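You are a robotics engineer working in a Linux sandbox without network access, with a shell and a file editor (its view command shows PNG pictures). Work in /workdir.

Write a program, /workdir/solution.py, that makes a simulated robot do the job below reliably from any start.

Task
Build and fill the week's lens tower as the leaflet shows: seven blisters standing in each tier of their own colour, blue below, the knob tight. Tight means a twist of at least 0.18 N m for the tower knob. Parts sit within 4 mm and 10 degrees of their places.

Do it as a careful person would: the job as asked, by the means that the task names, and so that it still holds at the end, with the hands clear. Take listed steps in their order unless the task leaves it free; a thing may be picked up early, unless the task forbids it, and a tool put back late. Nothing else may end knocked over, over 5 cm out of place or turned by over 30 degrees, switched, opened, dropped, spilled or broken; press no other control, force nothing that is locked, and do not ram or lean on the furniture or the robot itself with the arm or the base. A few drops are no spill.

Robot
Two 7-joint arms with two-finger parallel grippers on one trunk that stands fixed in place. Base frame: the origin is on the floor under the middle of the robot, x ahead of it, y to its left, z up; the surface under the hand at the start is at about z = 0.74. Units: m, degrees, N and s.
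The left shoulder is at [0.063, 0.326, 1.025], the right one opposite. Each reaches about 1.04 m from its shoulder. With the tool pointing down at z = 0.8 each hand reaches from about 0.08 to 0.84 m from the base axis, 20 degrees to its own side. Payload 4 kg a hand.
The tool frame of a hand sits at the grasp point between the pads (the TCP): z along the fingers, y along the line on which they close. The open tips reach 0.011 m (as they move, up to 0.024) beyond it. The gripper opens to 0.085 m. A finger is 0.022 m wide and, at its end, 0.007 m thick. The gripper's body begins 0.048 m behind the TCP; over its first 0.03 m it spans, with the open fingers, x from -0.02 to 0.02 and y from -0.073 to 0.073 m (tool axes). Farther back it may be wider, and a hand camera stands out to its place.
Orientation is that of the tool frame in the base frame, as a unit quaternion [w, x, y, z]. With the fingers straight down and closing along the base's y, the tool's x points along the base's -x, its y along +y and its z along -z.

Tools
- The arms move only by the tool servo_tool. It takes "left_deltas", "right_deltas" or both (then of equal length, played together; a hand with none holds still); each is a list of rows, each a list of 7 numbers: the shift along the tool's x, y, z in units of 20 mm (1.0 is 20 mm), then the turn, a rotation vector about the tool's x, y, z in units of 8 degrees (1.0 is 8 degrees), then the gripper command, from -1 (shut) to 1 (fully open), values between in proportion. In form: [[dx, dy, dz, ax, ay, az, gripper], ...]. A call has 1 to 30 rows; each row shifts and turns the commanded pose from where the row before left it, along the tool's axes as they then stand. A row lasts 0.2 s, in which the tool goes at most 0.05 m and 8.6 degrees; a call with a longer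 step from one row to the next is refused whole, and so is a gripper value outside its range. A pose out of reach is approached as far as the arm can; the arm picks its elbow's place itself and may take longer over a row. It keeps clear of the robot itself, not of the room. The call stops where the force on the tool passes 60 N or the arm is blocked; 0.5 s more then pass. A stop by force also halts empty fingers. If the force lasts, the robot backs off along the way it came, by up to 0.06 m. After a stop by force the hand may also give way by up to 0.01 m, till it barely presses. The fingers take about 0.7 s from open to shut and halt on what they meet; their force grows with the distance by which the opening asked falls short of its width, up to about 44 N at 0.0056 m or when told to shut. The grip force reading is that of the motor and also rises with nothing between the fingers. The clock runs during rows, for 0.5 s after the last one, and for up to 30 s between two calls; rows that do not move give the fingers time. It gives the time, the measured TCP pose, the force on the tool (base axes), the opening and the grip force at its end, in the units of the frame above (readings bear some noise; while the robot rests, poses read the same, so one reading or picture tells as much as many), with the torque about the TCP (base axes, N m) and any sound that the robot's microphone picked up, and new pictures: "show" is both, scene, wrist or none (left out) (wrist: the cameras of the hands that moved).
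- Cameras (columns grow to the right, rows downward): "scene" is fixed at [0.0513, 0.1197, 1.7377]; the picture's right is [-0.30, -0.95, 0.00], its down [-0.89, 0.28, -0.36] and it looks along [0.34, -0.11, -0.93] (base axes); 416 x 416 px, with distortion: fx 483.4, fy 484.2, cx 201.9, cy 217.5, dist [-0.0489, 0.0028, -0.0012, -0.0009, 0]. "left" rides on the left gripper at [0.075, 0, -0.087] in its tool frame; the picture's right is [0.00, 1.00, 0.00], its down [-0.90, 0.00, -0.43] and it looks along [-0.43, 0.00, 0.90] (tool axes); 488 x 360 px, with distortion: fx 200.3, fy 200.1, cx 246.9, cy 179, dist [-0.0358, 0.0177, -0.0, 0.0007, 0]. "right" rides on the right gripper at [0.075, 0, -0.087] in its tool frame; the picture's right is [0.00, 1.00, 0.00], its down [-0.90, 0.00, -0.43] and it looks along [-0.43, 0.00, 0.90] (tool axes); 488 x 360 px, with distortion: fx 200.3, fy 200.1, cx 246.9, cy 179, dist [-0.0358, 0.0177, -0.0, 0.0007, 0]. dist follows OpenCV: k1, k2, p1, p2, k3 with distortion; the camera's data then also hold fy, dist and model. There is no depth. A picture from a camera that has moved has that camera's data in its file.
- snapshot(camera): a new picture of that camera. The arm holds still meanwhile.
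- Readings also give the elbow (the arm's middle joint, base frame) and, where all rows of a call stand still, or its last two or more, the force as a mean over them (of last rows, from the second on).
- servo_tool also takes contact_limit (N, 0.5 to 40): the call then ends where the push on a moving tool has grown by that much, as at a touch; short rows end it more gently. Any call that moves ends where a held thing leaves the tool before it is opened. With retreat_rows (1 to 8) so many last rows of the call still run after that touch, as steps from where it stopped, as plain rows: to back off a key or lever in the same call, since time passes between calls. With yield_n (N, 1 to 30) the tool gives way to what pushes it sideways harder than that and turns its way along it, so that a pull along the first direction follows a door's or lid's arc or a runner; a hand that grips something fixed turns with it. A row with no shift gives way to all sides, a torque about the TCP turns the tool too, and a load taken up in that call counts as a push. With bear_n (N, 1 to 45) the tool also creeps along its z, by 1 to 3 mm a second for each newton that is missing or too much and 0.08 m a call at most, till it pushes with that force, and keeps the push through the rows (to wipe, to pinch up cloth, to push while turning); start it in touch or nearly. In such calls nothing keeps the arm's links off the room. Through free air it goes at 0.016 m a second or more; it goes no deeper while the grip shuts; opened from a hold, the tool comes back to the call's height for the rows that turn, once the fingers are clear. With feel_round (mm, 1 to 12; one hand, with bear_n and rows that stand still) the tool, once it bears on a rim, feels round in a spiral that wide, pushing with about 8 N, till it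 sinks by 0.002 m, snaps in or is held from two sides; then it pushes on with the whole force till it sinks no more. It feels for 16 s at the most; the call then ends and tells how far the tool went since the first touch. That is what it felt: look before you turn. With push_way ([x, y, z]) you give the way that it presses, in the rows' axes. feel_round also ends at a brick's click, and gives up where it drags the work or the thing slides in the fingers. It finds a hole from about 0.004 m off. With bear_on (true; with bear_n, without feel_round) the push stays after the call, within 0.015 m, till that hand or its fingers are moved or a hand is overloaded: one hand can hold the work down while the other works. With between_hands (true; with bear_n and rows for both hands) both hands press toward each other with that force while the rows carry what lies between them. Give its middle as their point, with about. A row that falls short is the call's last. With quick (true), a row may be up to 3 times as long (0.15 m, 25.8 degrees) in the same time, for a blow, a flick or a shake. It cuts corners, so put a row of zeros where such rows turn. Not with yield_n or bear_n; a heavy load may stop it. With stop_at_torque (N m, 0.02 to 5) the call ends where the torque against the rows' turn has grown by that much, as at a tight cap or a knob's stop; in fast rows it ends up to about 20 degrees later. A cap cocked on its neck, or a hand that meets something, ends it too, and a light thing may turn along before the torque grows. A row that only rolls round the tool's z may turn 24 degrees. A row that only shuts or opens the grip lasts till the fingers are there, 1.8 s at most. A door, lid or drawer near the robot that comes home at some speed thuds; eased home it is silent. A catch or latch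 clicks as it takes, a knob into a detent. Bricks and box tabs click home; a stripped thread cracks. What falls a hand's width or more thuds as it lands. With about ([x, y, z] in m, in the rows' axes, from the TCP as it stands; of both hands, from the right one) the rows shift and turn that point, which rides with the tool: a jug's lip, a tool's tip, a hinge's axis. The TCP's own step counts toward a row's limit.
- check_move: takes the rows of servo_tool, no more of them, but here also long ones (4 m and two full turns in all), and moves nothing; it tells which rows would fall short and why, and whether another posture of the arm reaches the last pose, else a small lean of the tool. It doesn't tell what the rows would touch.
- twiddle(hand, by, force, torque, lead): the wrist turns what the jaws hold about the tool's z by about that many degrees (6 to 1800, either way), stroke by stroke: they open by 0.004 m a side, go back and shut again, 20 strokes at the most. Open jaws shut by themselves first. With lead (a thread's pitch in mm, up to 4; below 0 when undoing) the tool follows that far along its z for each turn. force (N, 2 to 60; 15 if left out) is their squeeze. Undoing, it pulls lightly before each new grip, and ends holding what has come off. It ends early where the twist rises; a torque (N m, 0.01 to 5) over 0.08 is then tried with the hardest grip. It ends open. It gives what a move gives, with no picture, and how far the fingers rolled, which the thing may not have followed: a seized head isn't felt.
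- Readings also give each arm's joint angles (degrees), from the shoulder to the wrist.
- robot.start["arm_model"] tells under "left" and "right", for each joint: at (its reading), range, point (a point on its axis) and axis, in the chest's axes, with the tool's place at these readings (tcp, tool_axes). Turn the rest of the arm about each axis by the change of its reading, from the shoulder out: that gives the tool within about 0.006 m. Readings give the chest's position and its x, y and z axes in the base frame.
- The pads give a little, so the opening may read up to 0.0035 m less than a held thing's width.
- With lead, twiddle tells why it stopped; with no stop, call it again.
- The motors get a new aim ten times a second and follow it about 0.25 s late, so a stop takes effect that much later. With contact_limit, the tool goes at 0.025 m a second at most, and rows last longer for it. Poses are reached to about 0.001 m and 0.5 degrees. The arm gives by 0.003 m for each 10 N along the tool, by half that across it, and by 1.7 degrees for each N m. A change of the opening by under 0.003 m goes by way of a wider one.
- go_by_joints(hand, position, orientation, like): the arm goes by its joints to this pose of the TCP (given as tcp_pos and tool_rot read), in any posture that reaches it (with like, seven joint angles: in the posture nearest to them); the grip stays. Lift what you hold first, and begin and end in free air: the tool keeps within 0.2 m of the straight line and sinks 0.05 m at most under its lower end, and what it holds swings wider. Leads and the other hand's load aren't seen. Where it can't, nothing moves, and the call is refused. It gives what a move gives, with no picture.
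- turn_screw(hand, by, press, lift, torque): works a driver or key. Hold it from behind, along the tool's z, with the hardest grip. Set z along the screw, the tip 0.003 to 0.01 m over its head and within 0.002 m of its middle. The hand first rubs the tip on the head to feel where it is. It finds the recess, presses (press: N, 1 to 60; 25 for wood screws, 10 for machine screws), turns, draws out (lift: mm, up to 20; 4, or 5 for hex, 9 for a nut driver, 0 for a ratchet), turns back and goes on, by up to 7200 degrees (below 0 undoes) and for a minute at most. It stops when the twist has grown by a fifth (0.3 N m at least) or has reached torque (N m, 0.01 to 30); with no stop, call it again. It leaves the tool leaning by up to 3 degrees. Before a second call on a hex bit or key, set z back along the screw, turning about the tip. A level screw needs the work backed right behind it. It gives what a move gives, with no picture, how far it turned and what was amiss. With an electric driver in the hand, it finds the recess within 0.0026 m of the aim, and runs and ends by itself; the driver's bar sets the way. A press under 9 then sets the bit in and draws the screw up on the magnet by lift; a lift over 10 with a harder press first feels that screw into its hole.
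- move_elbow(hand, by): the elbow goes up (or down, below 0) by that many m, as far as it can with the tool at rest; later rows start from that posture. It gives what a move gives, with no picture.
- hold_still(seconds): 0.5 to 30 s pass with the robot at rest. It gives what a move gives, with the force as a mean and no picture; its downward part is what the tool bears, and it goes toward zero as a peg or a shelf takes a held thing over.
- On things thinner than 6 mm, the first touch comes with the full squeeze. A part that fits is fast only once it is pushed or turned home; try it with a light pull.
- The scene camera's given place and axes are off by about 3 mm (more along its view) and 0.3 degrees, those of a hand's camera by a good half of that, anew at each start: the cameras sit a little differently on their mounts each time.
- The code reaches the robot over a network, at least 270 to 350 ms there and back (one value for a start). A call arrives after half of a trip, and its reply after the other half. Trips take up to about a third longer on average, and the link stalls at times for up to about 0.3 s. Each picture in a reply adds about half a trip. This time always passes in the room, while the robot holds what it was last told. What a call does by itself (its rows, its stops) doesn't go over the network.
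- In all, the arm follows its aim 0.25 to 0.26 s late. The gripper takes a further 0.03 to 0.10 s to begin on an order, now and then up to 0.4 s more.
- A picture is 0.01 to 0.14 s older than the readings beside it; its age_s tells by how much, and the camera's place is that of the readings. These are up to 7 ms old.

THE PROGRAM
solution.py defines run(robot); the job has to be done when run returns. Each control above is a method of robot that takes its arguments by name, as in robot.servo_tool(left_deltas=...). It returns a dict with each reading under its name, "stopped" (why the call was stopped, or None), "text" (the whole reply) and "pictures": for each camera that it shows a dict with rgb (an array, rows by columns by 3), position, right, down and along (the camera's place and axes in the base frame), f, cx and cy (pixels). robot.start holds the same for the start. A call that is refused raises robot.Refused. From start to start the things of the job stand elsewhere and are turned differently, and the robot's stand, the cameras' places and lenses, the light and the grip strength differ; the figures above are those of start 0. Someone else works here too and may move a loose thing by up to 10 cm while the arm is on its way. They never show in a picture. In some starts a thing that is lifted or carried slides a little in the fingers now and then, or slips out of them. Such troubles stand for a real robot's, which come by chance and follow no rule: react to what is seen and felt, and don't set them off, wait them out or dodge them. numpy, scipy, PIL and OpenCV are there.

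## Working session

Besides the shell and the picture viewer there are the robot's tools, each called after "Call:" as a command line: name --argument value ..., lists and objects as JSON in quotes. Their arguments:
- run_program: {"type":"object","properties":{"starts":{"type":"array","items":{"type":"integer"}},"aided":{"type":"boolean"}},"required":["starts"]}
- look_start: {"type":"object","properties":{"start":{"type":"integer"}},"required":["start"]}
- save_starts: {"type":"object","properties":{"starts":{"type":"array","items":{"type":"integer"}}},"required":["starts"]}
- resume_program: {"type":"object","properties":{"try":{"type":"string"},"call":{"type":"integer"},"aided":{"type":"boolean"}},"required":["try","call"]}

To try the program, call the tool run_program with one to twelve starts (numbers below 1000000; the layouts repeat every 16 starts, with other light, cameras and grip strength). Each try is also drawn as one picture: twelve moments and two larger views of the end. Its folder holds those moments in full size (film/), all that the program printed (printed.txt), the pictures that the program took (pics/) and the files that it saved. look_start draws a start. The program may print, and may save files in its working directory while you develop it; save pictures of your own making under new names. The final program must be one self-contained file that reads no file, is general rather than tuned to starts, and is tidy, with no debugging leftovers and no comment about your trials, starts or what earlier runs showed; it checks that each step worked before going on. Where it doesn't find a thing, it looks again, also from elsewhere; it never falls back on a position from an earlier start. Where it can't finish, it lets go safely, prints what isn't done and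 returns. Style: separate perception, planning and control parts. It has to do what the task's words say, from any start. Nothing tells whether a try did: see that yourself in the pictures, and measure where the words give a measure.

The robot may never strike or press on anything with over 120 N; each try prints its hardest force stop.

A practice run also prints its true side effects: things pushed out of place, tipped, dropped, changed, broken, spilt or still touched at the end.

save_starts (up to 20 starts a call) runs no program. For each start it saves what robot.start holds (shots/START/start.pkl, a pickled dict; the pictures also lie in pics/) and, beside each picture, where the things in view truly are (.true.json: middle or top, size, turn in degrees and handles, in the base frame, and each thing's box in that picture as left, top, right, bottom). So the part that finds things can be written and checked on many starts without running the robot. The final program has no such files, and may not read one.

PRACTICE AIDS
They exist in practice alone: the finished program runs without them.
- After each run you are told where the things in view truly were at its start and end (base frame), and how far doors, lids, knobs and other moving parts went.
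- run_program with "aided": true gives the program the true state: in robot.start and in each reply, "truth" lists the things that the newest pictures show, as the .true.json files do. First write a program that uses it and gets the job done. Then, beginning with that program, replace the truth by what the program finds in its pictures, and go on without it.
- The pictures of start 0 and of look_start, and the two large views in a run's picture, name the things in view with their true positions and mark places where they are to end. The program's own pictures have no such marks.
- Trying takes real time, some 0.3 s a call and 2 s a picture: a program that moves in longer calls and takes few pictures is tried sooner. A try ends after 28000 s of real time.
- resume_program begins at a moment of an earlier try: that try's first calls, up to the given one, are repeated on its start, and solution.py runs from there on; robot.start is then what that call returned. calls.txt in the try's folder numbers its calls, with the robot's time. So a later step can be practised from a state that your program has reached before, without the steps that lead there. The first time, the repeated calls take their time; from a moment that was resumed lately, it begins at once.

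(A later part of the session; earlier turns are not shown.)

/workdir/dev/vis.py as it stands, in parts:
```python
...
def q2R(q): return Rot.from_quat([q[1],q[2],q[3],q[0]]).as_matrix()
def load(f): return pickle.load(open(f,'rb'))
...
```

```bash
cd /workdir; ls runs; cat > tmp/t3.py <<'E'
import sys; sys.path.insert(0,'dev')
from vis import *
np.set_printoptions(suppress=True,linewidth=200)
log=load(sys.argv[1]); c=np.zeros(3); p0=np.array(log[0][3])
D=np.array([[-1.,0,0],[0,1,0],[0,0,-1]])
for tag,d,t,p,q,J,F in log:
    c=c+d
    print(tag,t,np.round(d,1),'err',np.round((np.array(p)-p0)*1000-c,1),'rot',np.round(Rot.from_matrix(q2R(q)@D.T).as_rotvec(degrees=True),1),J)
E
python3 tmp/t3.py runs/005_start1/log.pkl
```

```text
002_start10
003_start0
004_start0
005_start1
005_start3
init 6.2 [0. 0. 0.] err [0. 0. 0.] rot [0. 0. 0.] [6.8, 25.2, -36.7, 96.9, 16.5, 63.4, 131.6]
ax0 7.2 [0.5 0.  0. ] err [ 1.2 -0.3  0. ] rot [0. 0. 0.] [6.9, 25.3, -36.7, 96.6, 16.6, 63.6, 131.7]
ax0 8.2 [0.5 0.  0. ] err [1.5 0.4 0.3] rot [0. 0. 0.] [6.8, 25.4, -36.7, 96.5, 16.6, 63.6, 131.8]
ax0 9.3 [0.5 0.  0. ] err [ 2.8 -0.9  1. ] rot [0. 0. 0.] [6.9, 25.6, -36.6, 96.0, 16.7, 63.9, 131.8]
ax0 10.3 [0.5 0.  0. ] err [ 2.2 -0.8  1. ] rot [0. 0. 0.] [6.9, 25.6, -36.6, 96.0, 16.7, 63.9, 131.8]
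ax0 11.3 [0.5 0.  0. ] err [ 2.8 -0.5  1.1] rot [0. 0. 0.] [6.8, 25.6, -36.6, 95.9, 16.7, 64.0, 131.9]
ax0 12.3 [0.5 0.  0. ] err [3.2 0.1 2. ] rot [0. 0. 0.] [6.7, 25.6, -36.6, 95.8, 16.7, 64.1, 132.0]
ax0 13.4 [0.5 0.  0. ] err [ 3.1 -0.7  1.9] rot [0. 0. 0.] [6.9, 25.7, -36.6, 95.6, 16.7, 64.2, 131.9]
ax0 14.4 [0.5 0.  0. ] err [3.4 0.  2. ] rot [0. 0. 0.] [6.7, 25.8, -36.6, 95.5, 16.7, 64.2, 132.1]
ax0 15.4 [-0.5  0.   0. ] err [ 3.8 -0.1  1.9] rot [0. 0. 0.] [6.8, 25.8, -36.6, 95.5, 16.7, 64.2, 132.1]
ax0 16.5 [-0.5  0.   0. ] err [ 4.3 -0.1  2. ] rot [0. 0. 0.] [6.8, 25.8, -36.6, 95.5, 16.7, 64.2, 132.1]
ax0 17.5 [-0.5  0.   0. ] err [ 4.  -0.7  0.9] rot [0. 0. 0.] [6.9, 25.8, -36.6, 95.7, 16.8, 64.1, 131.9]
ax0 18.5 [-0.5  0.   0. ] err [ 3.5 -1.2  1. ] rot [0. 0. 0.] [6.9, 25.8, -36.6, 95.8, 16.8, 64.0, 131.8]
ax0 19.6 [-0.5  0.   0. ] err [ 3.1 -1.8  1. ] rot [0. 0. 0.] [7.0, 25.7, -36.6, 95.9, 16.7, 64.0, 131.6]
ax0 20.6 [-0.5  0.   0. ] err [ 3.4 -0.8  0.9] rot [0. 0. 0.] [6.9, 25.6, -36.7, 96.1, 16.7, 63.9, 131.8]
ax0 21.6 [-0.5  0.   0. ] err [ 3.9 -0.9  1. ] rot [0. 0. 0.] [6.9, 25.6, -36.7, 96.0, 16.7, 63.9, 131.7]
ax0 22.6 [-0.5  0.   0. ] err [ 2.8 -0.4  1. ] rot [0. 0. 0.] [6.8, 25.4, -36.7, 96.3, 16.6, 63.8, 131.7]
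ax1 23.7 [0.  0.5 0. ] err [ 2.3 -0.2  2.1] rot [0. 0. 0.] [6.7, 25.2, -36.8, 96.4, 16.5, 63.9, 131.8]
ax1 24.7 [0.  0.5 0. ] err [ 2.4 -0.8  2. ] rot [0. 0. 0.] [6.7, 25.3, -36.8, 96.3, 16.5, 63.9, 131.8]
ax1 25.7 [0.  0.5 0. ] err [2.8 0.4 2.1] rot [0. 0. 0.] [6.5, 25.2, -36.8, 96.4, 16.5, 63.9, 132.0]
ax1 26.7 [0.  0.5 0. ] err [2.2 0.7 1. ] rot [0. 0. 0.] [6.4, 25.2, -36.8, 96.7, 16.5, 63.7, 132.1]
ax1 27.8 [0.  0.5 0. ] err [3.2 0.6 1.1] rot [0. 0. 0.] [6.3, 25.2, -36.8, 96.6, 16.5, 63.7, 132.2]
ax1 28.8 [0.  0.5 0. ] err [ 3.  -0.1  0.1] rot [0. 0. 0.] [6.3, 25.3, -36.7, 96.7, 16.6, 63.5, 132.1]
ax1 29.8 [0.  0.5 0. ] err [ 1.6 -0.1  0.1] rot [0. 0. 0.] [6.3, 25.1, -36.8, 97.0, 16.5, 63.4, 132.1]
ax1 30.8 [0.  0.5 0. ] err [ 1.6 -0.6  0. ] rot [0. 0. 0.] [6.3, 25.1, -36.8, 97.0, 16.5, 63.4, 132.1]
ax1 31.9 [ 0.  -0.5  0. ] err [ 2.4 -0.6  0.6] rot [0. 0. 0.] [6.3, 25.2, -36.8, 96.8, 16.5, 63.6, 132.1]
ax1 33.0 [ 0.  -0.5  0. ] err [ 2.3 -0.2  0.5] rot [0. 0. 0.] [6.3, 25.2, -36.8, 96.8, 16.5, 63.6, 132.1]
ax1 34.0 [ 0.  -0.5  0. ] err [2.4 0.2 1.6] rot [0. 0. 0.] [6.3, 25.1, -36.8, 96.7, 16.5, 63.7, 132.1]
ax1 35.1 [ 0.  -0.5  0. ] err [ 1.7 -0.1  1.1] rot [0. 0. 0.] [6.5, 25.2, -36.8, 96.7, 16.5, 63.7, 131.9]
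ax1 36.2 [ 0.  -0.5  0. ] err [ 2.2 -0.5  1.1] rot [0. 0. 0.] [6.6, 25.3, -36.8, 96.5, 16.6, 63.7, 131.9]
ax1 37.2 [ 0.  -0.5  0. ] err [2.2 0.1 1.1] rot [0. 0. 0.] [6.6, 25.3, -36.8, 96.6, 16.6, 63.7, 131.9]
ax1 38.3 [ 0.  -0.5  0. ] err [ 2.8 -0.1  1.1] rot [0. 0. 0.] [6.7, 25.4, -36.8, 96.4, 16.6, 63.8, 131.8]
ax1 39.3 [ 0.  -0.5  0. ] err [2.8 0.5 1.1] rot [0. 0. 0.] [6.7, 25.4, -36.8, 96.4, 16.6, 63.8, 131.8]
ax2 40.3 [0.  0.  0.5] err [2.7 0.2 1.8] rot [0. 0. 0.] [6.7, 25.3, -36.8, 96.3, 16.6, 64.0, 131.8]
ax2 41.4 [0.  0.  0.5] err [2.7 0.3 1.2] rot [0. 0. 0.] [6.7, 25.3, -36.8, 96.3, 16.6, 64.0, 131.8]
ax2 42.4 [0.  0.  0.5] err [2.6 0.2 1.6] rot [0. 0. 0.] [6.6, 25.2, -36.8, 96.2, 16.5, 64.1, 131.9]
ax2 43.5 [0.  0.  0.5] err [ 3.5 -0.9  1. ] rot [0. 0. 0.] [6.8, 25.3, -36.8, 96.0, 16.6, 64.2, 131.8]
ax2 44.5 [0.  0.  0.5] err [ 2.2 -1.2  1.7] rot [0. 0. 0.] [6.8, 25.2, -36.9, 96.0, 16.5, 64.3, 131.7]
ax2 45.6 [0.  0.  0.5] err [ 2.2 -1.1  1.1] rot [0. 0. 0.] [6.8, 25.2, -36.9, 96.0, 16.5, 64.3, 131.7]
ax2 46.7 [0.  0.  0.5] err [ 3.2 -0.6  1.6] rot [0. 0. 0.] [6.7, 25.2, -36.9, 95.8, 16.4, 64.5, 131.9]
ax2 47.7 [0.  0.  0.5] err [ 3.2 -0.6  1.2] rot [0. 0. 0.] [6.7, 25.2, -36.9, 95.8, 16.5, 64.5, 131.9]
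ax2 48.7 [ 0.   0.  -0.5] err [ 3.1 -0.6  1.7] rot [0. 0. 0.] [6.7, 25.2, -36.9, 95.8, 16.5, 64.5, 131.9]
ax2 49.7 [ 0.   0.  -0.5] err [ 3.3 -0.6  0.8] rot [0. 0. 0.] [6.7, 25.3, -36.9, 95.9, 16.5, 64.3, 131.8]
ax2 50.7 [ 0.   0.  -0.5] err [ 2.2 -1.1  0.6] rot [0. 0. 0.] [6.9, 25.3, -36.9, 96.1, 16.6, 64.1, 131.6]
ax2 51.8 [ 0.   0.  -0.5] err [ 2.3 -1.1  1.1] rot [0. 0. 0.] [6.8, 25.3, -36.9, 96.1, 16.5, 64.1, 131.7]
ax2 52.8 [ 0.   0.  -0.5] err [ 1.3 -1.6  1.4] rot [0. 0. 0.] [6.9, 25.2, -36.9, 96.2, 16.5, 64.1, 131.5]
ax2 53.9 [ 0.   0.  -0.5] err [ 2.1 -1.   1.1] rot [0. 0. 0.] [6.8, 25.4, -36.8, 96.2, 16.6, 64.0, 131.6]
ax2 54.9 [ 0.   0.  -0.5] err [ 2.1 -1.1  1.7] rot [0. 0. 0.] [6.9, 25.3, -36.8, 96.2, 16.6, 64.0, 131.6]
ax2 55.9 [ 0.   0.  -0.5] err [ 2.1 -1.1  2.2] rot [0. 0. 0.] [6.9, 25.3, -36.8, 96.2, 16.6, 64.0, 131.6]
rnd 56.9 [0.3 0.8 0.3] err [ 2.4 -0.2  1.7] rot [0. 0. 0.] [6.5, 25.3, -36.9, 96.4, 16.6, 63.9, 131.9]
rnd 58.0 [-1.3  0.9  0.4] err [2.3 0.5 1.2] rot [ 0.  -0.1  0. ] [6.4, 25.0, -36.9, 96.8, 16.5, 63.7, 131.9]
rnd 59.0 [-0.5  0.6  0.4] err [ 2.9 -0.1  0.6] rot [0. 0. 0.] [6.4, 25.1, -36.9, 96.7, 16.5, 63.8, 131.9]
rnd 60.0 [0.3 0.  0.5] err [3.3 0.4 1.3] rot [0. 0. 0.] [6.3, 25.0, -36.9, 96.5, 16.4, 64.0, 132.1]
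rnd 61.0 [-0.7 -0.2 -0.5] err [ 3.  -0.2  0.7] rot [0. 0. 0.] [6.4, 25.0, -36.9, 96.7, 16.5, 63.8, 131.9]
rnd 62.1 [ 0.6  0.  -0.3] err [ 2.5 -0.1  1. ] rot [0. 0. 0.] [6.4, 25.0, -36.9, 96.7, 16.5, 63.8, 131.9]
rnd 63.1 [-0.8 -0.3  0. ] err [ 2.3 -0.5  0.9] rot [0. 0. 0.] [6.5, 25.0, -37.0, 96.8, 16.5, 63.7, 131.8]
rnd 64.2 [-0.3  1.3  1. ] err [ 2.1 -0.8  1.2] rot [0. 0. 0.] [6.3, 24.8, -37.0, 96.9, 16.3, 63.8, 132.0]
rnd 65.2 [-2.7 -1.9 -0.2] err [ 2.6 -1.4  1.4] rot [0. 0. 0.] [6.7, 24.7, -37.1, 96.9, 16.4, 63.8, 131.5]
rnd 66.2 [-0.4  0.2  0.2] err [ 2.8 -0.6  1.3] rot [0. 0. 0.] [6.5, 24.6, -37.1, 97.1, 16.3, 63.7, 131.6]
rnd 67.2 [ 2.1 -1.1 -0.4] err [ 3.4 -0.3  0.5] rot [0. 0. 0.] [6.6, 25.1, -37.0, 96.7, 16.5, 63.8, 131.6]
rnd 68.3 [2.  0.6 0.7] err [ 2.6 -0.9  0.5] rot [0. 0. 0.] [6.6, 25.1, -37.0, 96.4, 16.5, 64.0, 131.7]
rnd 69.3 [-0.5 -1.6  0.2] err [ 2.5 -0.7  0.4] rot [0. 0. 0.] [6.8, 25.1, -37.0, 96.4, 16.5, 64.0, 131.5]
rnd 70.3 [ 0.1 -1.2 -0.7] err [ 3.  -0.1  1.1] rot [0. 0. 0.] [6.9, 25.3, -37.0, 96.2, 16.6, 64.1, 131.4]
rnd 71.4 [-0.1 -0.9 -0.1] err [1.9 0.2 1.3] rot [0. 0. 0.] [7.0, 25.2, -37.0, 96.3, 16.6, 64.0, 131.3]
rnd 72.4 [ 0.1  0.  -0.5] err [2.  0.3 0.6] rot [0. 0. 0.] [7.0, 25.3, -37.0, 96.4, 16.6, 63.9, 131.3]
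up 73.7 [ 0.  0. 20.] err [2.8 0.8 0.5] rot [ 0.  -0.1  0. ] [6.5, 24.0, -37.5, 94.2, 15.7, 67.0, 132.2]
down 75.7 [  0.   0. -20.] err [2.4 0.5 0.8] rot [0. 0. 0.] [6.9, 25.3, -37.1, 96.4, 16.7, 63.9, 131.3]
up 77.7 [ 0.  0. 20.] err [ 3.5 -1.7  0.6] rot [0. 0. 0.] [6.7, 24.4, -37.6, 93.7, 15.8, 67.3, 131.9]
down 78.9 [  0.   0. -20.] err [4.5 0.3 1.4] rot [0. 0. 0.] [6.8, 25.6, -37.2, 95.9, 16.8, 64.2, 131.3]
up 80.2 [ 0.  0. 20.] err [ 4.  -0.2 -0.3] rot [ 0.  -0.1  0. ] [6.4, 24.3, -37.7, 94.0, 15.9, 67.1, 132.0]
down 81.4 [  0.   0. -20.] err [ 2.6  0.2 -0. ] rot [0.1 0.  0. ] [6.8, 25.5, -37.3, 96.4, 16.9, 63.9, 131.0]
up 82.6 [ 0.  0. 20.] err [2.4 0.5 1.1] rot [ 0.  -0.1  0. ] [6.2, 24.1, -38.0, 94.2, 15.8, 67.2, 132.1]
down 83.9 [  0.   0. -20.] err [1.3 0.5 0.3] rot [0.1 0.  0. ] [6.7, 25.4, -37.5, 96.5, 16.9, 64.0, 131.0]
up 85.1 [ 0.  0. 20.] err [1.5 0.2 1.8] rot [0. 0. 0.] [6.2, 24.0, -38.2, 94.1, 15.8, 67.3, 132.0]
downc 86.8 [  0.   0. -20.] err [1.1 2.1 0.7] rot [0. 0. 0.] [6.4, 25.3, -37.7, 96.7, 16.9, 63.9, 131.1]
up 88.0 [ 0.  0. 20.] err [2.3 2.  2. ] rot [ 0.  -0.1  0. ] [5.8, 24.0, -38.3, 94.2, 15.9, 67.3, 132.2]
downc 89.7 [  0.   0. -20.] err [3.1 0.9 0.7] rot [0. 0. 0.] [6.4, 25.6, -37.7, 96.2, 17.1, 64.1, 131.0]
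up 90.9 [ 0.  0. 20.] err [ 1.9 -0.1  1.2] rot [ 0.  -0.1  0. ] [6.1, 24.1, -38.4, 94.1, 16.0, 67.3, 131.8]
downc 92.6 [  0.   0. -20.] err [2.5 0.6 0.9] rot [0. 0. 0.] [6.4, 25.5, -37.9, 96.3, 17.1, 64.2, 130.9]
up 93.8 [ 0.  0. 20.] err [ 2.7 -0.6  0.9] rot [0. 0. 0.] [6.0, 24.3, -38.5, 94.0, 16.1, 67.3, 131.7]
downc 95.4 [  0.   0. -20.] err [ 1.4 -1.7  0.1] rot [0.1 0.  0. ] [6.7, 25.7, -38.0, 96.3, 17.3, 64.1, 130.4]
up 96.6 [ 0.  0. 20.] err [ 2.3 -1.1  0.7] rot [ 0.  -0.1  0. ] [6.1, 24.4, -38.6, 94.0, 16.2, 67.3, 131.5]
downslow 99.0 [  0.   0. -20.] err [ 3.1 -1.   1.3] rot [0. 0. 0.] [7.3, 25.4, -36.7, 96.0, 16.6, 64.1, 131.3]
up 100.3 [ 0.  0. 20.] err [ 3.5 -0.   1.2] rot [ 0.  -0.1  0. ] [6.7, 24.1, -37.4, 93.9, 15.6, 67.2, 132.3]
downslow 102.7 [  0.   0. -20.] err [ 2.8 -0.2  1. ] rot [0. 0. 0.] [7.1, 25.4, -36.9, 96.2, 16.7, 64.0, 131.3]
up 103.9 [ 0.  0. 20.] err [2.7 0.2 1.1] rot [ 0.  -0.1  0. ] [6.5, 24.0, -37.5, 94.1, 15.6, 67.2, 132.2]
downslow 106.4 [  0.   0. -20.] err [ 2.4 -0.1  0.7] rot [0. 0. 0.] [7.0, 25.4, -37.0, 96.3, 16.7, 64.0, 131.2]
up 107.7 [ 0.  0. 20.] err [2.3 0.9 1.4] rot [0. 0. 0.] [6.4, 24.0, -37.7, 94.1, 15.7, 67.2, 132.2]
downslow 110.1 [  0.   0. -20.] err [ 2.5 -0.5 -0. ] rot [0. 0. 0.] [7.0, 25.5, -37.1, 96.3, 16.8, 63.9, 131.0]
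up 111.4 [ 0.  0. 20.] err [ 2.6 -1.6  0.7] rot [ 0.  -0.1  0. ] [6.7, 24.2, -37.8, 94.0, 15.9, 67.2, 131.8]
d2 112.5 [ 0.  0. -2.] err [ 2.4 -1.8  0.2] rot [0. 0. 0.] [6.7, 24.4, -37.7, 94.2, 16.0, 66.9, 131.7]
d2 113.6 [ 0.  0. -2.] err [ 1.7 -0.7  1.3] rot [0. 0. 0.] [6.6, 24.4, -37.7, 94.5, 16.0, 66.6, 131.7]
d2 114.6 [ 0.  0. -2.] err [ 1.8 -1.   1.1] rot [0. 0. 0.] [6.7, 24.5, -37.7, 94.7, 16.1, 66.3, 131.6]
d2 115.6 [ 0.  0. -2.] err [ 1.8 -1.1  0.9] rot [0. 0. 0.] [6.7, 24.6, -37.6, 94.9, 16.2, 66.0, 131.5]
d2 116.7 [ 0.  0. -2.] err [ 2.6 -0.5  1. ] rot [0. 0. 0.] [6.7, 24.8, -37.6, 95.1, 16.3, 65.7, 131.6]
d2 117.7 [ 0.  0. -2.] err [ 2.6 -0.6  0.7] rot [0. 0. 0.] [6.7, 25.0, -37.5, 95.3, 16.4, 65.3, 131.4]
d2 118.7 [ 0.  0. -2.] err [ 2.8 -0.5  0.8] rot [0. 0. 0.] [6.8, 25.1, -37.4, 95.5, 16.5, 65.0, 131.3]
d2 119.7 [ 0.  0. -2.] err [ 3.4 -1.5  0.2] rot [0. 0. 0.] [7.0, 25.4, -37.3, 95.6, 16.7, 64.7, 131.1]
d2 120.8 [ 0.  0. -2.] err [ 1.6 -2.   1.1] rot [0. 0. 0.] [7.1, 25.3, -37.4, 96.0, 16.8, 64.4, 130.9]
d2 121.8 [ 0.  0. -2.] err [ 1.7 -1.8  0.7] rot [0. 0. 0.] [7.1, 25.5, -37.3, 96.2, 16.9, 64.1, 130.8]
```

```bash
cd /workdir; python3 tmp/t3.py runs/005_start3/log.pkl | cut -d'[' -f1-4 | awk 'NR<35 || NR>62'; ls -la --time-style=full-iso runs/005_start1 runs/005_start3 | grep -E "log|film.png|solution"
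```

```text
init 4.4 [0. 0. 0.] err [0. 0. 0.] rot [0. 0. 0.] 
ax0 5.5 [0.5 0.  0. ] err [-0.2  1.2 -1. ] rot [0.  0.  0.1] 
ax0 6.6 [0.5 0.  0. ] err [-0.7  1.1 -0.8] rot [0. 0. 0.] 
ax0 7.6 [0.5 0.  0. ] err [-0.4  2.1 -0.7] rot [0.  0.  0.1] 
ax0 8.7 [0.5 0.  0. ] err [-1.   2.  -0.7] rot [0. 0. 0.] 
ax0 9.8 [0.5 0.  0. ] err [ 0.1  1.9 -0.5] rot [0.  0.  0.1] 
ax0 10.9 [0.5 0.  0. ] err [-0.5  1.7 -0.5] rot [0. 0. 0.] 
ax0 12.0 [0.5 0.  0. ] err [-1.   1.7 -0.5] rot [0. 0. 0.] 
ax0 13.1 [0.5 0.  0. ] err [-1.   0.8  0.7] rot [0. 0. 0.] 
ax0 14.2 [-0.5  0.   0. ] err [-0.2  1.9  0.2] rot [0. 0. 0.] 
ax0 15.2 [-0.5  0.   0. ] err [-0.5  1.5 -0.5] rot [0. 0. 0.] 
ax0 16.3 [-0.5  0.   0. ] err [ 0.   1.6 -0.5] rot [0. 0. 0.] 
ax0 17.4 [-0.5  0.   0. ] err [-0.9  1.8 -0.4] rot [0. 0. 0.] 
ax0 18.4 [-0.5  0.   0. ] err [-1.2  2.7  0.5] rot [0. 0. 0.] 
ax0 19.5 [-0.5  0.   0. ] err [-1.4  1.8  0.4] rot [0. 0. 0.] 
ax0 20.6 [-0.5  0.   0. ] err [-1.9  1.4 -0.4] rot [0. 0. 0.] 
ax0 21.7 [-0.5  0.   0. ] err [-1.3  1.5 -0.2] rot [0. 0. 0.] 
ax1 22.8 [0.  0.5 0. ] err [-1.7  1.8 -1.3] rot [0. 0. 0.] 
ax1 23.8 [0.  0.5 0. ] err [-1.1  1.9 -1. ] rot [0.  0.  0.1] 
ax1 24.9 [0.  0.5 0. ] err [-1.5  2.1 -1.5] rot [0. 0. 0.] 
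ax1 26.0 [0.  0.5 0. ] err [-0.6  2.3 -1.1] rot [0.  0.  0.1] 
ax1 27.1 [0.  0.5 0. ] err [-0.7  1.8 -1.2] rot [0. 0. 0.] 
ax1 28.2 [0.  0.5 0. ] err [ 0.   1.8 -1.1] rot [0.  0.  0.1] 
ax1 29.2 [0.  0.5 0. ] err [-0.8  1.8 -1. ] rot [0.  0.  0.1] 
ax1 30.4 [0.  0.5 0. ] err [-0.7  1.2 -1. ] rot [0. 0. 0.] 
ax1 31.5 [ 0.  -0.5  0. ] err [-0.7  1.7 -1. ] rot [0. 0. 0.] 
ax1 32.5 [ 0.  -0.5  0. ] err [-0.1  1.3 -1. ] rot [0.  0.  0.1] 
ax1 33.7 [ 0.  -0.5  0. ] err [-0.5  1.5 -0.8] rot [0. 0. 0.] 
ax1 34.7 [ 0.  -0.5  0. ] err [ 0.3  2.6 -0.8] rot [0.  0.  0.1] 
ax1 35.8 [ 0.  -0.5  0. ] err [ 0.3  3.1 -0.8] rot [0. 0. 0.] 
ax1 36.8 [ 0.  -0.5  0. ] err [-0.6  3.  -0.8] rot [0. 0. 0.] 
ax1 38.0 [ 0.  -0.5  0. ] err [-0.6  2.  -0.8] rot [0. 0. 0.] 
ax1 39.1 [ 0.  -0.5  0. ] err [-0.6  2.6 -0.8] rot [0. 0. 0.] 
ax2 40.2 [0.  0.  0.5] err [-0.6  2.5 -1.3] rot [0. 0. 0.] 
rnd 71.6 [ 0.1 -1.2 -0.7] err [-0.1  2.1 -1. ] rot [0. 0. 0.] 
rnd 72.7 [-0.1 -0.9 -0.1] err [-1.1  2.5 -0.9] rot [0. 0. 0.] 
rnd 73.7 [ 0.1  0.  -0.5] err [-0.6  1.8 -1.2] rot [0.  0.  0.1] 
up 75.0 [ 0.  0. 20.] err [-0.6  1.8 -0.5] rot [ 0.  -0.1  0.1] 
down 76.4 [  0.   0. -20.] err [-2.1  1.3 -1.2] rot [0.  0.1 0.1] 
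up 77.6 [ 0.  0. 20.] err [-1.5  0.6 -0.1] rot [0. 0. 0.] 
down 78.9 [  0.   0. -20.] err [-1.1  0.8 -0.7] rot [0.  0.1 0.1] 
up 80.1 [ 0.  0. 20.] err [-1.4  2.2 -1. ] rot [-0.1 -0.1  0.1] 
down 81.3 [  0.   0. -20.] err [-2.1  1.2 -1.6] rot [0.  0.1 0.1] 
up 82.6 [ 0.  0. 20.] err [-1.5  2.6  0.4] rot [ 0.  -0.1  0. ] 
down 84.0 [  0.   0. -20.] err [-1.1  2.1 -0.2] rot [0.  0.  0.1] 
up 85.2 [ 0.  0. 20.] err [-2.3  1.8  0.6] rot [ 0.  -0.1  0. ] 
downc 86.9 [  0.   0. -20.] err [-2.7  2.4  0.6] rot [0.  0.  0.1] 
up 88.2 [ 0.  0. 20.] err [-2.   4.3  1. ] rot [ 0.  -0.1  0.1] 
downc 89.9 [  0.   0. -20.] err [-3.1  2.8  0.3] rot [0.  0.  0.1] 
up 91.3 [ 0.  0. 20.] err [-2.1  2.8  1.2] rot [-0.1 -0.1  0.1] 
downc 93.0 [  0.   0. -20.] err [-2.6  2.2 -0.7] rot [0.  0.  0.1] 
up 94.3 [ 0.  0. 20.] err [-1.1  1.9 -0.5] rot [-0.1 -0.1  0.1] 
downc 96.0 [  0.   0. -20.] err [-1.8  3.2 -1.1] rot [0. 0. 0.] 
up 97.4 [ 0.  0. 20.] err [-1.7  2.7 -0.2] rot [ 0.  -0.1  0.1] 
downslow 99.9 [  0.   0. -20.] err [-1.5  2.2 -1.5] rot [0. 0. 0.] 
up 101.2 [ 0.  0. 20.] err [-0.8  1.6 -2.1] rot [ 0.  -0.1  0.1] 
downslow 103.7 [  0.   0. -20.] err [-1.9  2.5 -0.7] rot [0.  0.  0.1] 
up 104.9 [ 0.  0. 20.] err [-1.1  1.4 -1.1] rot [0.  0.  0.1] 
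downslow 107.4 [  0.   0. -20.] err [-0.8  2.   0.5] rot [0.  0.  0.1] 
up 108.7 [ 0.  0. 20.] err [-1.   1.5  0.6] rot [ 0.  -0.1  0. ] 
downslow 111.1 [  0.   0. -20.] err [ 0.2  2.4 -1. ] rot [0.  0.  0.1] 
up 112.5 [ 0.  0. 20.] err [ 0.1  1.6 -0.8] rot [ 0.  -0.1  0. ] 
d2 113.6 [ 0.  0. -2.] err [-0.1  1.4 -0.7] rot [0. 0. 0.] 
d2 114.7 [ 0.  0. -2.] err [ 0.2  3.  -0.9] rot [0.  0.  0.1] 
d2 115.8 [ 0.  0. -2.] err [ 0.1  2.8 -0.9] rot [0.  0.  0.1] 
d2 116.9 [ 0.  0. -2.] err [-1.1  2.5 -1.3] rot [0. 0. 0.] 
d2 118.0 [ 0.  0. -2.] err [-0.7  2.3 -1. ] rot [0. 0. 0.] 
d2 119.1 [ 0.  0. -2.] err [-0.5  1.4 -1.3] rot [0.  0.  0.1] 
d2 120.2 [ 0.  0. -2.] err [-0.4  1.6 -0.9] rot [0.  0.  0.1] 
d2 121.3 [ 0.  0. -2.] err [-0.7  2.1 -0.5] rot [0. 0. 0.] 
d2 122.5 [ 0.  0. -2.] err [-1.   2.2 -0.2] rot [0.  0.  0.1] 
d2 123.5 [ 0.  0. -2.] err [-0.8  2.2 -0.3] rot [0.  0.  0.1] 
-rw-r--r-- 1 agent agent 1151662 1970-01-01 00:00:00.000000000 +0000 film.png
-rw-r--r-- 1 agent agent   24184 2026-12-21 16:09:03.135938590 +0000 log.pkl
-rw-r--r-- 1 agent agent    3458 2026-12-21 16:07:11.320493724 +0000 solution.py
-rw-r--r-- 1 agent agent 1116845 1970-01-01 00:00:00.000000000 +0000 film.png
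-rw-r--r-- 1 agent agent   24184 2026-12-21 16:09:01.926333306 +0000 log.pkl
-rw-r--r-- 1 agent agent    3458 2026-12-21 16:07:10.943728303 +0000 solution.py
```

```bash
cd /workdir; cat > dev/lib1.py <<'E'
import numpy as np, cv2, pickle
from scipy.spatial.transform import Rotation as Rot
DOWN=np.array([[-1.,0,0],[0,1,0],[0,0,-1]])
CAM=np.array([0.075,0,-0.087])
def Rz(a): return Rot.from_euler('z',a,degrees=True).as_matrix()
def Ry(a): return Rot.from_euler('y',a,degrees=True).as_matrix()
def Rx(a): return Rot.from_euler('x',a,degrees=True).as_matrix()
def q2R(q): return Rot.from_quat([q[1],q[2],q[3],q[0]]).as_matrix()
def att(yaw,lean=0,roll=0): return Rz(yaw)@Rx(roll)@Ry(-lean)@DOWN
def yaw_of(R): return np.degrees(np.arctan2(-R[0,1],R[1,1]))
class B:
    def __init__(s,robot):
        s.r=robot; s.last=robot.start; s.g={'left':1.,'right':1.}; s.n=0; s.yaw={'left':0.,'right':0.}
    def pose(s,h): return np.array(s.last[h+'_tcp_pos']),q2R(s.last[h+'_tool_rot'])
    def rows(s,h,p,yaw,lean,roll,step):
        p0,R0=s.pose(h); p=np.array(p,float)
        y0=s.yaw[h]+(yaw_of(R0)-s.yaw[h]+180)%360-180
        A0=Rz(-y0)@R0; A1=att(0,lean,roll); rv=Rot.from_matrix(A0.T@A1).as_rotvec(degrees=True)
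        n=max(1,int(np.ceil(max(np.linalg.norm(p-p0)/step,np.hypot(yaw-y0,np.linalg.norm(rv))/8.0))))
        out=[];Rc=R0
        for i in range(1,n+1):
            Rn=Rz(y0+(yaw-y0)*i/n)@A0@Rot.from_rotvec(rv*i/n,degrees=True).as_matrix()
            out.append([*(Rc.T@(p-p0)/n/0.02),*(Rot.from_matrix(Rc.T@Rn).as_rotvec(degrees=True)/8),s.g[h]]); Rc=Rn
        s.yaw[h]=yaw
        return [[float(x) for x in r] for r in out]
    def go(s,h,p,yaw=0,lean=0,roll=0,step=0.04,g=None,still=0,quiet=False,**k):
        if g is not None: s.g[h]=g
        rows=s.rows(h,p,yaw,lean,roll,step)+[[0,0,0,0,0,0,s.g[h]]]*still
        for i in range(0,len(rows),30):
            s.last=s.r.servo_tool(**{h+'_deltas':rows[i:i+30]},**k)
            if s.last['stopped']: print('stopped',s.last['stopped']); break
        pp,RR=s.pose(h)
        if not quiet: print(h,'t',s.last['time'],'want',np.round(p,4),yaw,lean,'err',np.round((pp-p)*1000,1),np.round(Rot.from_matrix(RR@att(yaw,lean,roll).T).as_rotvec(degrees=True),1),'F',s.last[h+'_ft_force'],'T',s.last[h+'_wrist_torque'],'op',s.last[h+'_opening'],'J',s.last[h+'_joint angles'])
        return s.last
    def grip(s,h,g,**k):
        s.g[h]=g
        s.last=s.r.servo_tool(**{h+'_deltas':[[0,0,0,0,0,0,g]]},**k)
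        print(h,'grip',g,'op',s.last[h+'_opening'],s.last[h+'_grasp_force'],'F',s.last[h+'_ft_force'])
        return s.last
    def snap(s,h,name=None):
        r=s.r.snapshot(camera=h)
        pic=r['pictures'][h]; s.n+=1
        nm=name or f'v{s.n:02d}'
        pickle.dump({'pic':pic,'tcp':s.last.get(h+'_tcp_pos'),'rot':s.last.get(h+'_tool_rot'),'truth':r.get('truth'),'op':s.last.get(h+'_opening'),'hand':h},open(nm+'.pkl','wb'))
        return r
    def cam_at(s,h,cam,yaw=0,lean=0,**k):
        return s.go(h,np.array(cam)-att(yaw,lean)@CAM,yaw,lean,**k)
    def look(s,h,tgt,dist,yaw=0,lean=0,off=12,**k):
        d=att(yaw,lean)@np.array([-np.sin(np.radians(off)),0,np.cos(np.radians(off))])
        return s.cam_at(h,np.array(tgt)-d*dist,yaw,lean,**k)
    def park(s,h):
        sg=1 if h=='left' else -1
        like=[10,20,20,95,-10,70,-170] if False else ([-20,20,-45,95,15,75,150] if h=='left' else [-35,20,-65,95,20,78,147])
        s.last=s.r.go_by_joints(hand=h,position=[0.42,sg*0.27,1.05],orientation=[0,0,1,0],like=like); s.yaw[h]=0
        print(h,'park',s.last['time'],s.last[h+'_joint angles'],s.last[h+'_elbow'])
E
cat > dev/e4.py <<'E'
def run(robot):
    b=B(robot); T={}
    def add(tr):
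        for t in tr: T[(t['name'],tuple(t['centre']))]=t
    add(robot.start['truth'])
    for h in ('left','right'): b.park(h)
    for h,sg in (('left',1),('right',-1)):
        for x in (0.30,0.50):
            b.cam_at(h,[x,sg*0.2,1.12],still=1); add(b.snap(h,f'{h}_survey{x}')['truth'])
        b.go(h,[0.35,sg*0.42,1.08])
    def get(n): return [np.array(k[1]) for k in T if k[0]==n]
    foot=get('tower foot')[0]
    for h,sg,col in (('left',1,'blue'),('right',-1,'purple')):
        c=get(col+' tier')[-1]
        b.look(h,c,0.27,0,0,still=1); b.snap(h,h+'_tier0')
        b.look(h,c,0.17,0,10,still=1); b.snap(h,h+'_tier1')
        b.look(h,c,0.28,0,0,still=1)
        b.look(h,c,0.28,90,0,still=1); b.snap(h,h+'_tier2')
        b.look(h,c,0.28,180,-20,still=1); b.snap(h,h+'_tier3')
        b.look(h,c,0.28,270,0,still=1); b.snap(h,h+'_tier4')
        f=np.array([*foot[:2],0.76])
        b.look(h,f,0.30,180,0,off=5,still=1); b.snap(h,h+'_foot0')
        b.look(h,f,0.30,90,0,off=5,still=1); b.snap(h,h+'_foot1')
        bl=sorted(get(col+' lens blister'),key=lambda p:(-p[0],abs(p[1])))
        yaw=180 if h=='left' else 0
        b.go(h,[bl[1][0],bl[1][1],0.98],yaw,8,g=-0.45)
        b.go(h,[bl[1][0],bl[1][1],0.85],yaw,8,still=1); b.snap(h,h+'_bl0')
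        b.go(h,[bl[1][0],bl[1][1],0.98],yaw,8,g=1)
        sp=[p for p in get('spacer ring') if sg*p[1]>0][-1]
        b.look(h,sp,0.30,0,0,off=0)
        b.look(h,sp,0.19,0,0,off=0,still=1); b.snap(h,h+'_sp0')
        b.look(h,sp,0.32,0,0,off=0)
        if h=='left':
            l=np.array([bl[0][0]-0.075,foot[1],0.755]); b.look(h,l,0.32,0,0,off=0); b.look(h,l,0.2,0,0,off=5,still=1); b.snap(h,h+'_lid0'); b.look(h,l,0.32,0,0,off=0)
        b.go(h,[0.35,sg*0.42,1.08])
    print(robot.check_move(left_deltas=[[0,0,15,0,0,0,1],[-8,-4,0,0,0,0,1],[0,0,0,0,0,-10,1]]))
    pickle.dump(T,open('truth.pkl','wb'))
E
cat dev/lib1.py dev/e4.py > solution.py
```

```text
(no output)
```

Call:
run_program --starts '[0,2,4,5,7,8,9,11,12,14,17,22]' --aided true

```text
start 0: the program ran to its end; ended at 127 s after 66 calls; force stops 0; side effects: none; picture: runs/006_start0/film.png
truly, at the start (base frame, m): tower foot middle [0.471, 0.05, 0.829], turned -90.0 degrees; blue tier middle [0.494, 0.257, 0.765], turned -38.0 degrees; spacer ring middle [0.247, 0.346, 0.761], turned 165.0 degrees; blue lens blister middle [0.376, 0.165, 0.775], turned 0.0 degrees; blue lens blister middle [0.376, 0.217, 0.775], turned 0.0 degrees; blue lens blister middle [0.376, 0.269, 0.775], turned 0.0 degrees; blue lens blister middle [0.376, 0.321, 0.775], turned 0.0 degrees; blue lens blister middle [0.296, 0.191, 0.775], turned 0.0 degrees; blue lens blister middle [0.296, 0.243, 0.775], turned 0.0 degrees; blue lens blister middle [0.296, 0.295, 0.775], turned 0.0 degrees; purple tier middle [0.496, -0.118, 0.765], turned -90.0 degrees; spacer ring middle [0.314, -0.308, 0.753], turned -132.0 degrees; purple lens blister middle [0.376, -0.065, 0.775], turned -180.0 degrees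; purple lens blister middle [0.376, -0.117, 0.775], turned -180.0 degrees; purple lens blister middle [0.376, -0.169, 0.775], turned -180.0 degrees; purple lens blister middle [0.376, -0.221, 0.775], turned -180.0 degrees
truly, at the end (base frame, m): tower foot middle [0.471, 0.05, 0.829], turned -90.0 degrees; blue tier middle [0.494, 0.257, 0.765], turned -38.0 degrees; spacer ring middle [0.247, 0.346, 0.761], turned 165.0 degrees; blue lens blister middle [0.376, 0.165, 0.775], turned 0.0 degrees; blue lens blister middle [0.376, 0.217, 0.775], turned 0.0 degrees; blue lens blister middle [0.376, 0.269, 0.775], turned 0.0 degrees; blue lens blister middle [0.376, 0.321, 0.775], turned 0.0 degrees; blue lens blister middle [0.296, 0.191, 0.775], turned 0.0 degrees; blue lens blister middle [0.296, 0.243, 0.775], turned 0.0 degrees; blue lens blister middle [0.296, 0.295, 0.775], turned 0.0 degrees; purple tier middle [0.467, -0.164, 0.765], turned -92.0 degrees; spacer ring middle [0.314, -0.308, 0.753], turned -132.0 degrees; purple lens blister middle [0.376, -0.065, 0.775], turned -180.0 degrees; purple lens blister middle [0.376, -0.117, 0.775], turned -180.0 degrees; purple lens blister middle [0.376, -0.169, 0.775], turned -180.0 degrees; purple lens blister middle [0.376, -0.221, 0.775], turned -180.0 degrees
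9, -17.6, 84.1, -135.2]
{'stopped': None, 'text': 'every row is in reach', 'every row is in reach': '', 'truth': [{'name': 'tower foot', 'centre': [0.471, 0.05, 0.829], 'size': [0.148, 0.148, 0.162], 'yaw': -90.0, 'tilt': 0, 'foot_top_z': [0.748, 0.91]}, {'name': 'blue tier', 'centre': [0.494, 0.257, 0.765], 'size': [0.118, 0.118, 0.034], 'yaw': -38.0, 'tilt': 0, 'foot_top_z': [0.748, 0.782]}, {'name': 'spacer ring', 'centre': [0.247, 0.346, 0.761], 'size': [0.031, 0.029, 0.026], 'yaw': 165.0, 'tilt': 0, 'foot_top_z': [0.748, 0.774]}, {'name': 'blue lens blister', 'centre': [0.376, 0.165, 0.775], 'size': [0.028, 0.008, 0.046], 'yaw': 0.0, 'tilt': 0, 'foot_top_z': [0.752, 0.798]}, {'name': 'blue lens blister', 'centre': [0.376, 0.217, 0.775], 'size': [0.028, 0.008, 0.046], 'yaw': 0.0, 'tilt': 0, 'foot_top_z': [0.752, 0.798]}, {'name': 'blue lens blister', 'centre': [0.376, 0.269, 0.775], 'size': [0.028, 0.008, 0.046], 'yaw': 0.0, 'tilt': 0, 'foot_top_z': [0.752, 0.798]}, {'name': 'blue lens blister', 'centre': [0.376, 0.321, 0.775], 'size': [0.028, 0.008, 0.046], 'yaw': 0.0, 'tilt': 0, 'foot_top_z': [0.752, 0.798]}, {'name': 'blue lens blister', 'centre': [0.296, 0.191, 0.775], 'size': [0.028, 0.008, 0.046], 'yaw': 0.0, 'tilt': 0, 'foot_top_z': [0.752, 0.798]}, {'name': 'blue lens blister', 'centre': [0.296, 0.243, 0.775], 'size': [0.028, 0.008, 0.046], 'yaw': 0.0, 'tilt': 0, 'foot_top_z': [0.752, 0.798]}, {'name': 'blue lens blister', 'centre': [0.296, 0.295, 0.775], 'size': [0.028, 0.008, 0.046], 'yaw': 0.0, 'tilt': 0, 'foot_top_z': [0.752, 0.798]}, {'name': 'purple tier', 'centre': [0.467, -0.164, 0.765], 'size': [0.118, 0.118, 0.034], 'yaw': -92.0, 'tilt': 0, 'foot_top_z': [0.748, 0.782]}, {'name': 'spacer ring', 'centre': [0.314, -0.308, 0.753], 'size': [0.031, 0.029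, 0.026], 'yaw': -132.0, 'tilt': 0, 'foot_top_z': [0.74, 0.766]}, {'name': 'purple lens blister', 'centre': [0.376, -0.065, 0.775], 'size': [0.028, 0.008, 0.046], 'yaw': -180.0, 'tilt': 0, 'foot_top_z': [0.752, 0.798]}, {'name': 'purple lens blister', 'centre': [0.376, -0.117, 0.775], 'size': [0.028, 0.008, 0.046], 'yaw': -180.0, 'tilt': 0, 'foot_top_z': [0.752, 0.798]}, {'name': 'purple lens blister', 'centre': [0.376, -0.169, 0.775], 'size': [0.028, 0.008, 0.046], 'yaw': -180.0, 'tilt': 0, 'foot_top_z': [0.752, 0.798]}, {'name': 'purple lens blister', 'centre': [0.376, -0.221, 0.775], 'size': [0.028, 0.008, 0.046], 'yaw': -180.0, 'tilt': 0, 'foot_top_z': [0.752, 0.798]}], 'pictures': {}}

start 2: the program ran to its end; ended at 119 s after 65 calls; force stops 0; side effects: none; picture: runs/006_start2/film.png
truly, at the start (base frame, m): tower foot middle [0.531, 0.0, 0.829], turned -90.0 degrees; blue tier middle [0.567, 0.184, 0.765], turned 94.0 degrees; spacer ring middle [0.59, 0.28, 0.761], turned -90.0 degrees; blue lens blister middle [0.435, 0.115, 0.775], turned 0.0 degrees; blue lens blister middle [0.435, 0.167, 0.775], turned 0.0 degrees; blue lens blister middle [0.435, 0.219, 0.775], turned 0.0 degrees; blue lens blister middle [0.435, 0.271, 0.775], turned 0.0 degrees; blue lens blister middle [0.355, 0.141, 0.775], turned 0.0 degrees; blue lens blister middle [0.355, 0.193, 0.775], turned 0.0 degrees; blue lens blister middle [0.355, 0.245, 0.775], turned 0.0 degrees; purple tier middle [0.596, -0.36, 0.762], turned -107.0 degrees; spacer ring middle [0.399, -0.333, 0.757], turned 56.0 degrees; purple lens blister middle [0.436, -0.115, 0.775], turned -180.0 degrees; purple lens blister middle [0.436, -0.167, 0.775], turned -180.0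 degrees; purple lens blister middle [0.436, -0.219, 0.775], turned -180.0 degrees; purple lens blister middle [0.436, -0.271, 0.775], turned -180.0 degrees
truly, at the end (base frame, m): tower foot middle [0.531, 0.0, 0.829], turned -90.0 degrees; blue tier middle [0.567, 0.184, 0.765], turned 94.0 degrees; spacer ring middle [0.59, 0.28, 0.761], turned -90.0 degrees; blue lens blister middle [0.435, 0.115, 0.775], turned 0.0 degrees; blue lens blister middle [0.435, 0.167, 0.775], turned 0.0 degrees; blue lens blister middle [0.435, 0.219, 0.775], turned 0.0 degrees; blue lens blister middle [0.435, 0.271, 0.775], turned 0.0 degrees; blue lens blister middle [0.355, 0.141, 0.775], turned 0.0 degrees; blue lens blister middle [0.355, 0.193, 0.775], turned 0.0 degrees; purple tier middle [0.596, -0.36, 0.762], turned -107.0 degrees; spacer ring middle [0.399, -0.333, 0.757], turned 56.0 degrees; purple lens blister middle [0.436, -0.115, 0.775], turned -180.0 degrees; purple lens blister middle [0.436, -0.167, 0.775], turned -180.0 degrees; purple lens blister middle [0.436, -0.219, 0.775], turned -180.0 degrees; purple lens blister middle [0.436, -0.271, 0.775], turned -180.0 degrees; purple lens blister middle [0.356, -0.141, 0.775], turned -180.0 degrees
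102.9, -14.7, 82.9, -139.3]
{'stopped': None, 'text': 'every row is in reach', 'every row is in reach': '', 'truth': [{'name': 'tower foot', 'centre': [0.531, 0.0, 0.829], 'size': [0.148, 0.148, 0.162], 'yaw': -90.0, 'tilt': 0, 'foot_top_z': [0.748, 0.91]}, {'name': 'blue tier', 'centre': [0.567, 0.184, 0.765], 'size': [0.118, 0.118, 0.034], 'yaw': 94.0, 'tilt': 0, 'foot_top_z': [0.748, 0.782]}, {'name': 'spacer ring', 'centre': [0.59, 0.28, 0.761], 'size': [0.031, 0.029, 0.026], 'yaw': -90.0, 'tilt': 0, 'foot_top_z': [0.748, 0.774]}, {'name': 'blue lens blister', 'centre': [0.435, 0.115, 0.775], 'size': [0.028, 0.008, 0.046], 'yaw': 0.0, 'tilt': 0, 'foot_top_z': [0.752, 0.798]}, {'name': 'blue lens blister', 'centre': [0.435, 0.167, 0.775], 'size': [0.028, 0.008, 0.046], 'yaw': 0.0, 'tilt': 0, 'foot_top_z': [0.752, 0.798]}, {'name': 'blue lens blister', 'centre': [0.435, 0.219, 0.775], 'size': [0.028, 0.008, 0.046], 'yaw': 0.0, 'tilt': 0, 'foot_top_z': [0.752, 0.798]}, {'name': 'blue lens blister', 'centre': [0.435, 0.271, 0.775], 'size': [0.028, 0.008, 0.046], 'yaw': 0.0, 'tilt': 0, 'foot_top_z': [0.752, 0.798]}, {'name': 'blue lens blister', 'centre': [0.355, 0.141, 0.775], 'size': [0.028, 0.008, 0.046], 'yaw': 0.0, 'tilt': 0, 'foot_top_z': [0.752, 0.798]}, {'name': 'blue lens blister', 'centre': [0.355, 0.193, 0.775], 'size': [0.028, 0.008, 0.046], 'yaw': 0.0, 'tilt': 0, 'foot_top_z': [0.752, 0.798]}, {'name': 'blue lens blister', 'centre': [0.355, 0.245, 0.775], 'size': [0.028, 0.008, 0.046], 'yaw': 0.0, 'tilt': 0, 'foot_top_z': [0.752, 0.798]}, {'name': 'purple tier', 'centre': [0.596, -0.36, 0.762], 'size': [0.118, 0.118, 0.034], 'yaw': -107.0, 'tilt': 5, 'foot_top_z': [0.739, 0.785]}, {'name': 'spacer ring', 'centre': [0.399, -0.333, 0.757], 'size': [0.031, 0.029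, 0.026], 'yaw': 56.0, 'tilt': 19, 'foot_top_z': [0.738, 0.777]}, {'name': 'purple lens blister', 'centre': [0.436, -0.115, 0.775], 'size': [0.028, 0.008, 0.046], 'yaw': -180.0, 'tilt': 0, 'foot_top_z': [0.752, 0.798]}, {'name': 'purple lens blister', 'centre': [0.436, -0.167, 0.775], 'size': [0.028, 0.008, 0.046], 'yaw': -180.0, 'tilt': 0, 'foot_top_z': [0.752, 0.798]}, {'name': 'purple lens blister', 'centre': [0.436, -0.219, 0.775], 'size': [0.028, 0.008, 0.046], 'yaw': -180.0, 'tilt': 0, 'foot_top_z': [0.752, 0.798]}, {'name': 'purple lens blister', 'centre': [0.436, -0.271, 0.775], 'size': [0.028, 0.008, 0.046], 'yaw': -180.0, 'tilt': 0, 'foot_top_z': [0.752, 0.798]}], 'pictures': {}}

start 4: the program ran to its end; ended at 122 s after 66 calls; force stops 0; side effects: none; picture: runs/006_start4/film.png
truly, at the start (base frame, m): tower foot middle [0.471, 0.05, 0.829], turned -90.0 degrees; blue tier middle [0.496, 0.218, 0.765], turned -90.0 degrees; spacer ring middle [0.557, 0.332, 0.761], turned -113.0 degrees; blue lens blister middle [0.376, 0.165, 0.775], turned 0.0 degrees; blue lens blister middle [0.376, 0.217, 0.775], turned 0.0 degrees; blue lens blister middle [0.376, 0.269, 0.775], turned 0.0 degrees; blue lens blister middle [0.376, 0.321, 0.775], turned 0.0 degrees; blue lens blister middle [0.296, 0.191, 0.775], turned 0.0 degrees; blue lens blister middle [0.296, 0.243, 0.775], turned 0.0 degrees; blue lens blister middle [0.296, 0.295, 0.775], turned 0.0 degrees; purple tier middle [0.496, -0.118, 0.765], turned -90.0 degrees; spacer ring middle [0.276, -0.282, 0.757], turned -147.0 degrees; purple lens blister middle [0.376, -0.065, 0.775], turned -180.0 degrees; purple lens blister middle [0.376, -0.117, 0.775], turned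 -180.0 degrees; purple lens blister middle [0.376, -0.169, 0.775], turned -180.0 degrees; purple lens blister middle [0.376, -0.221, 0.775], turned -180.0 degrees
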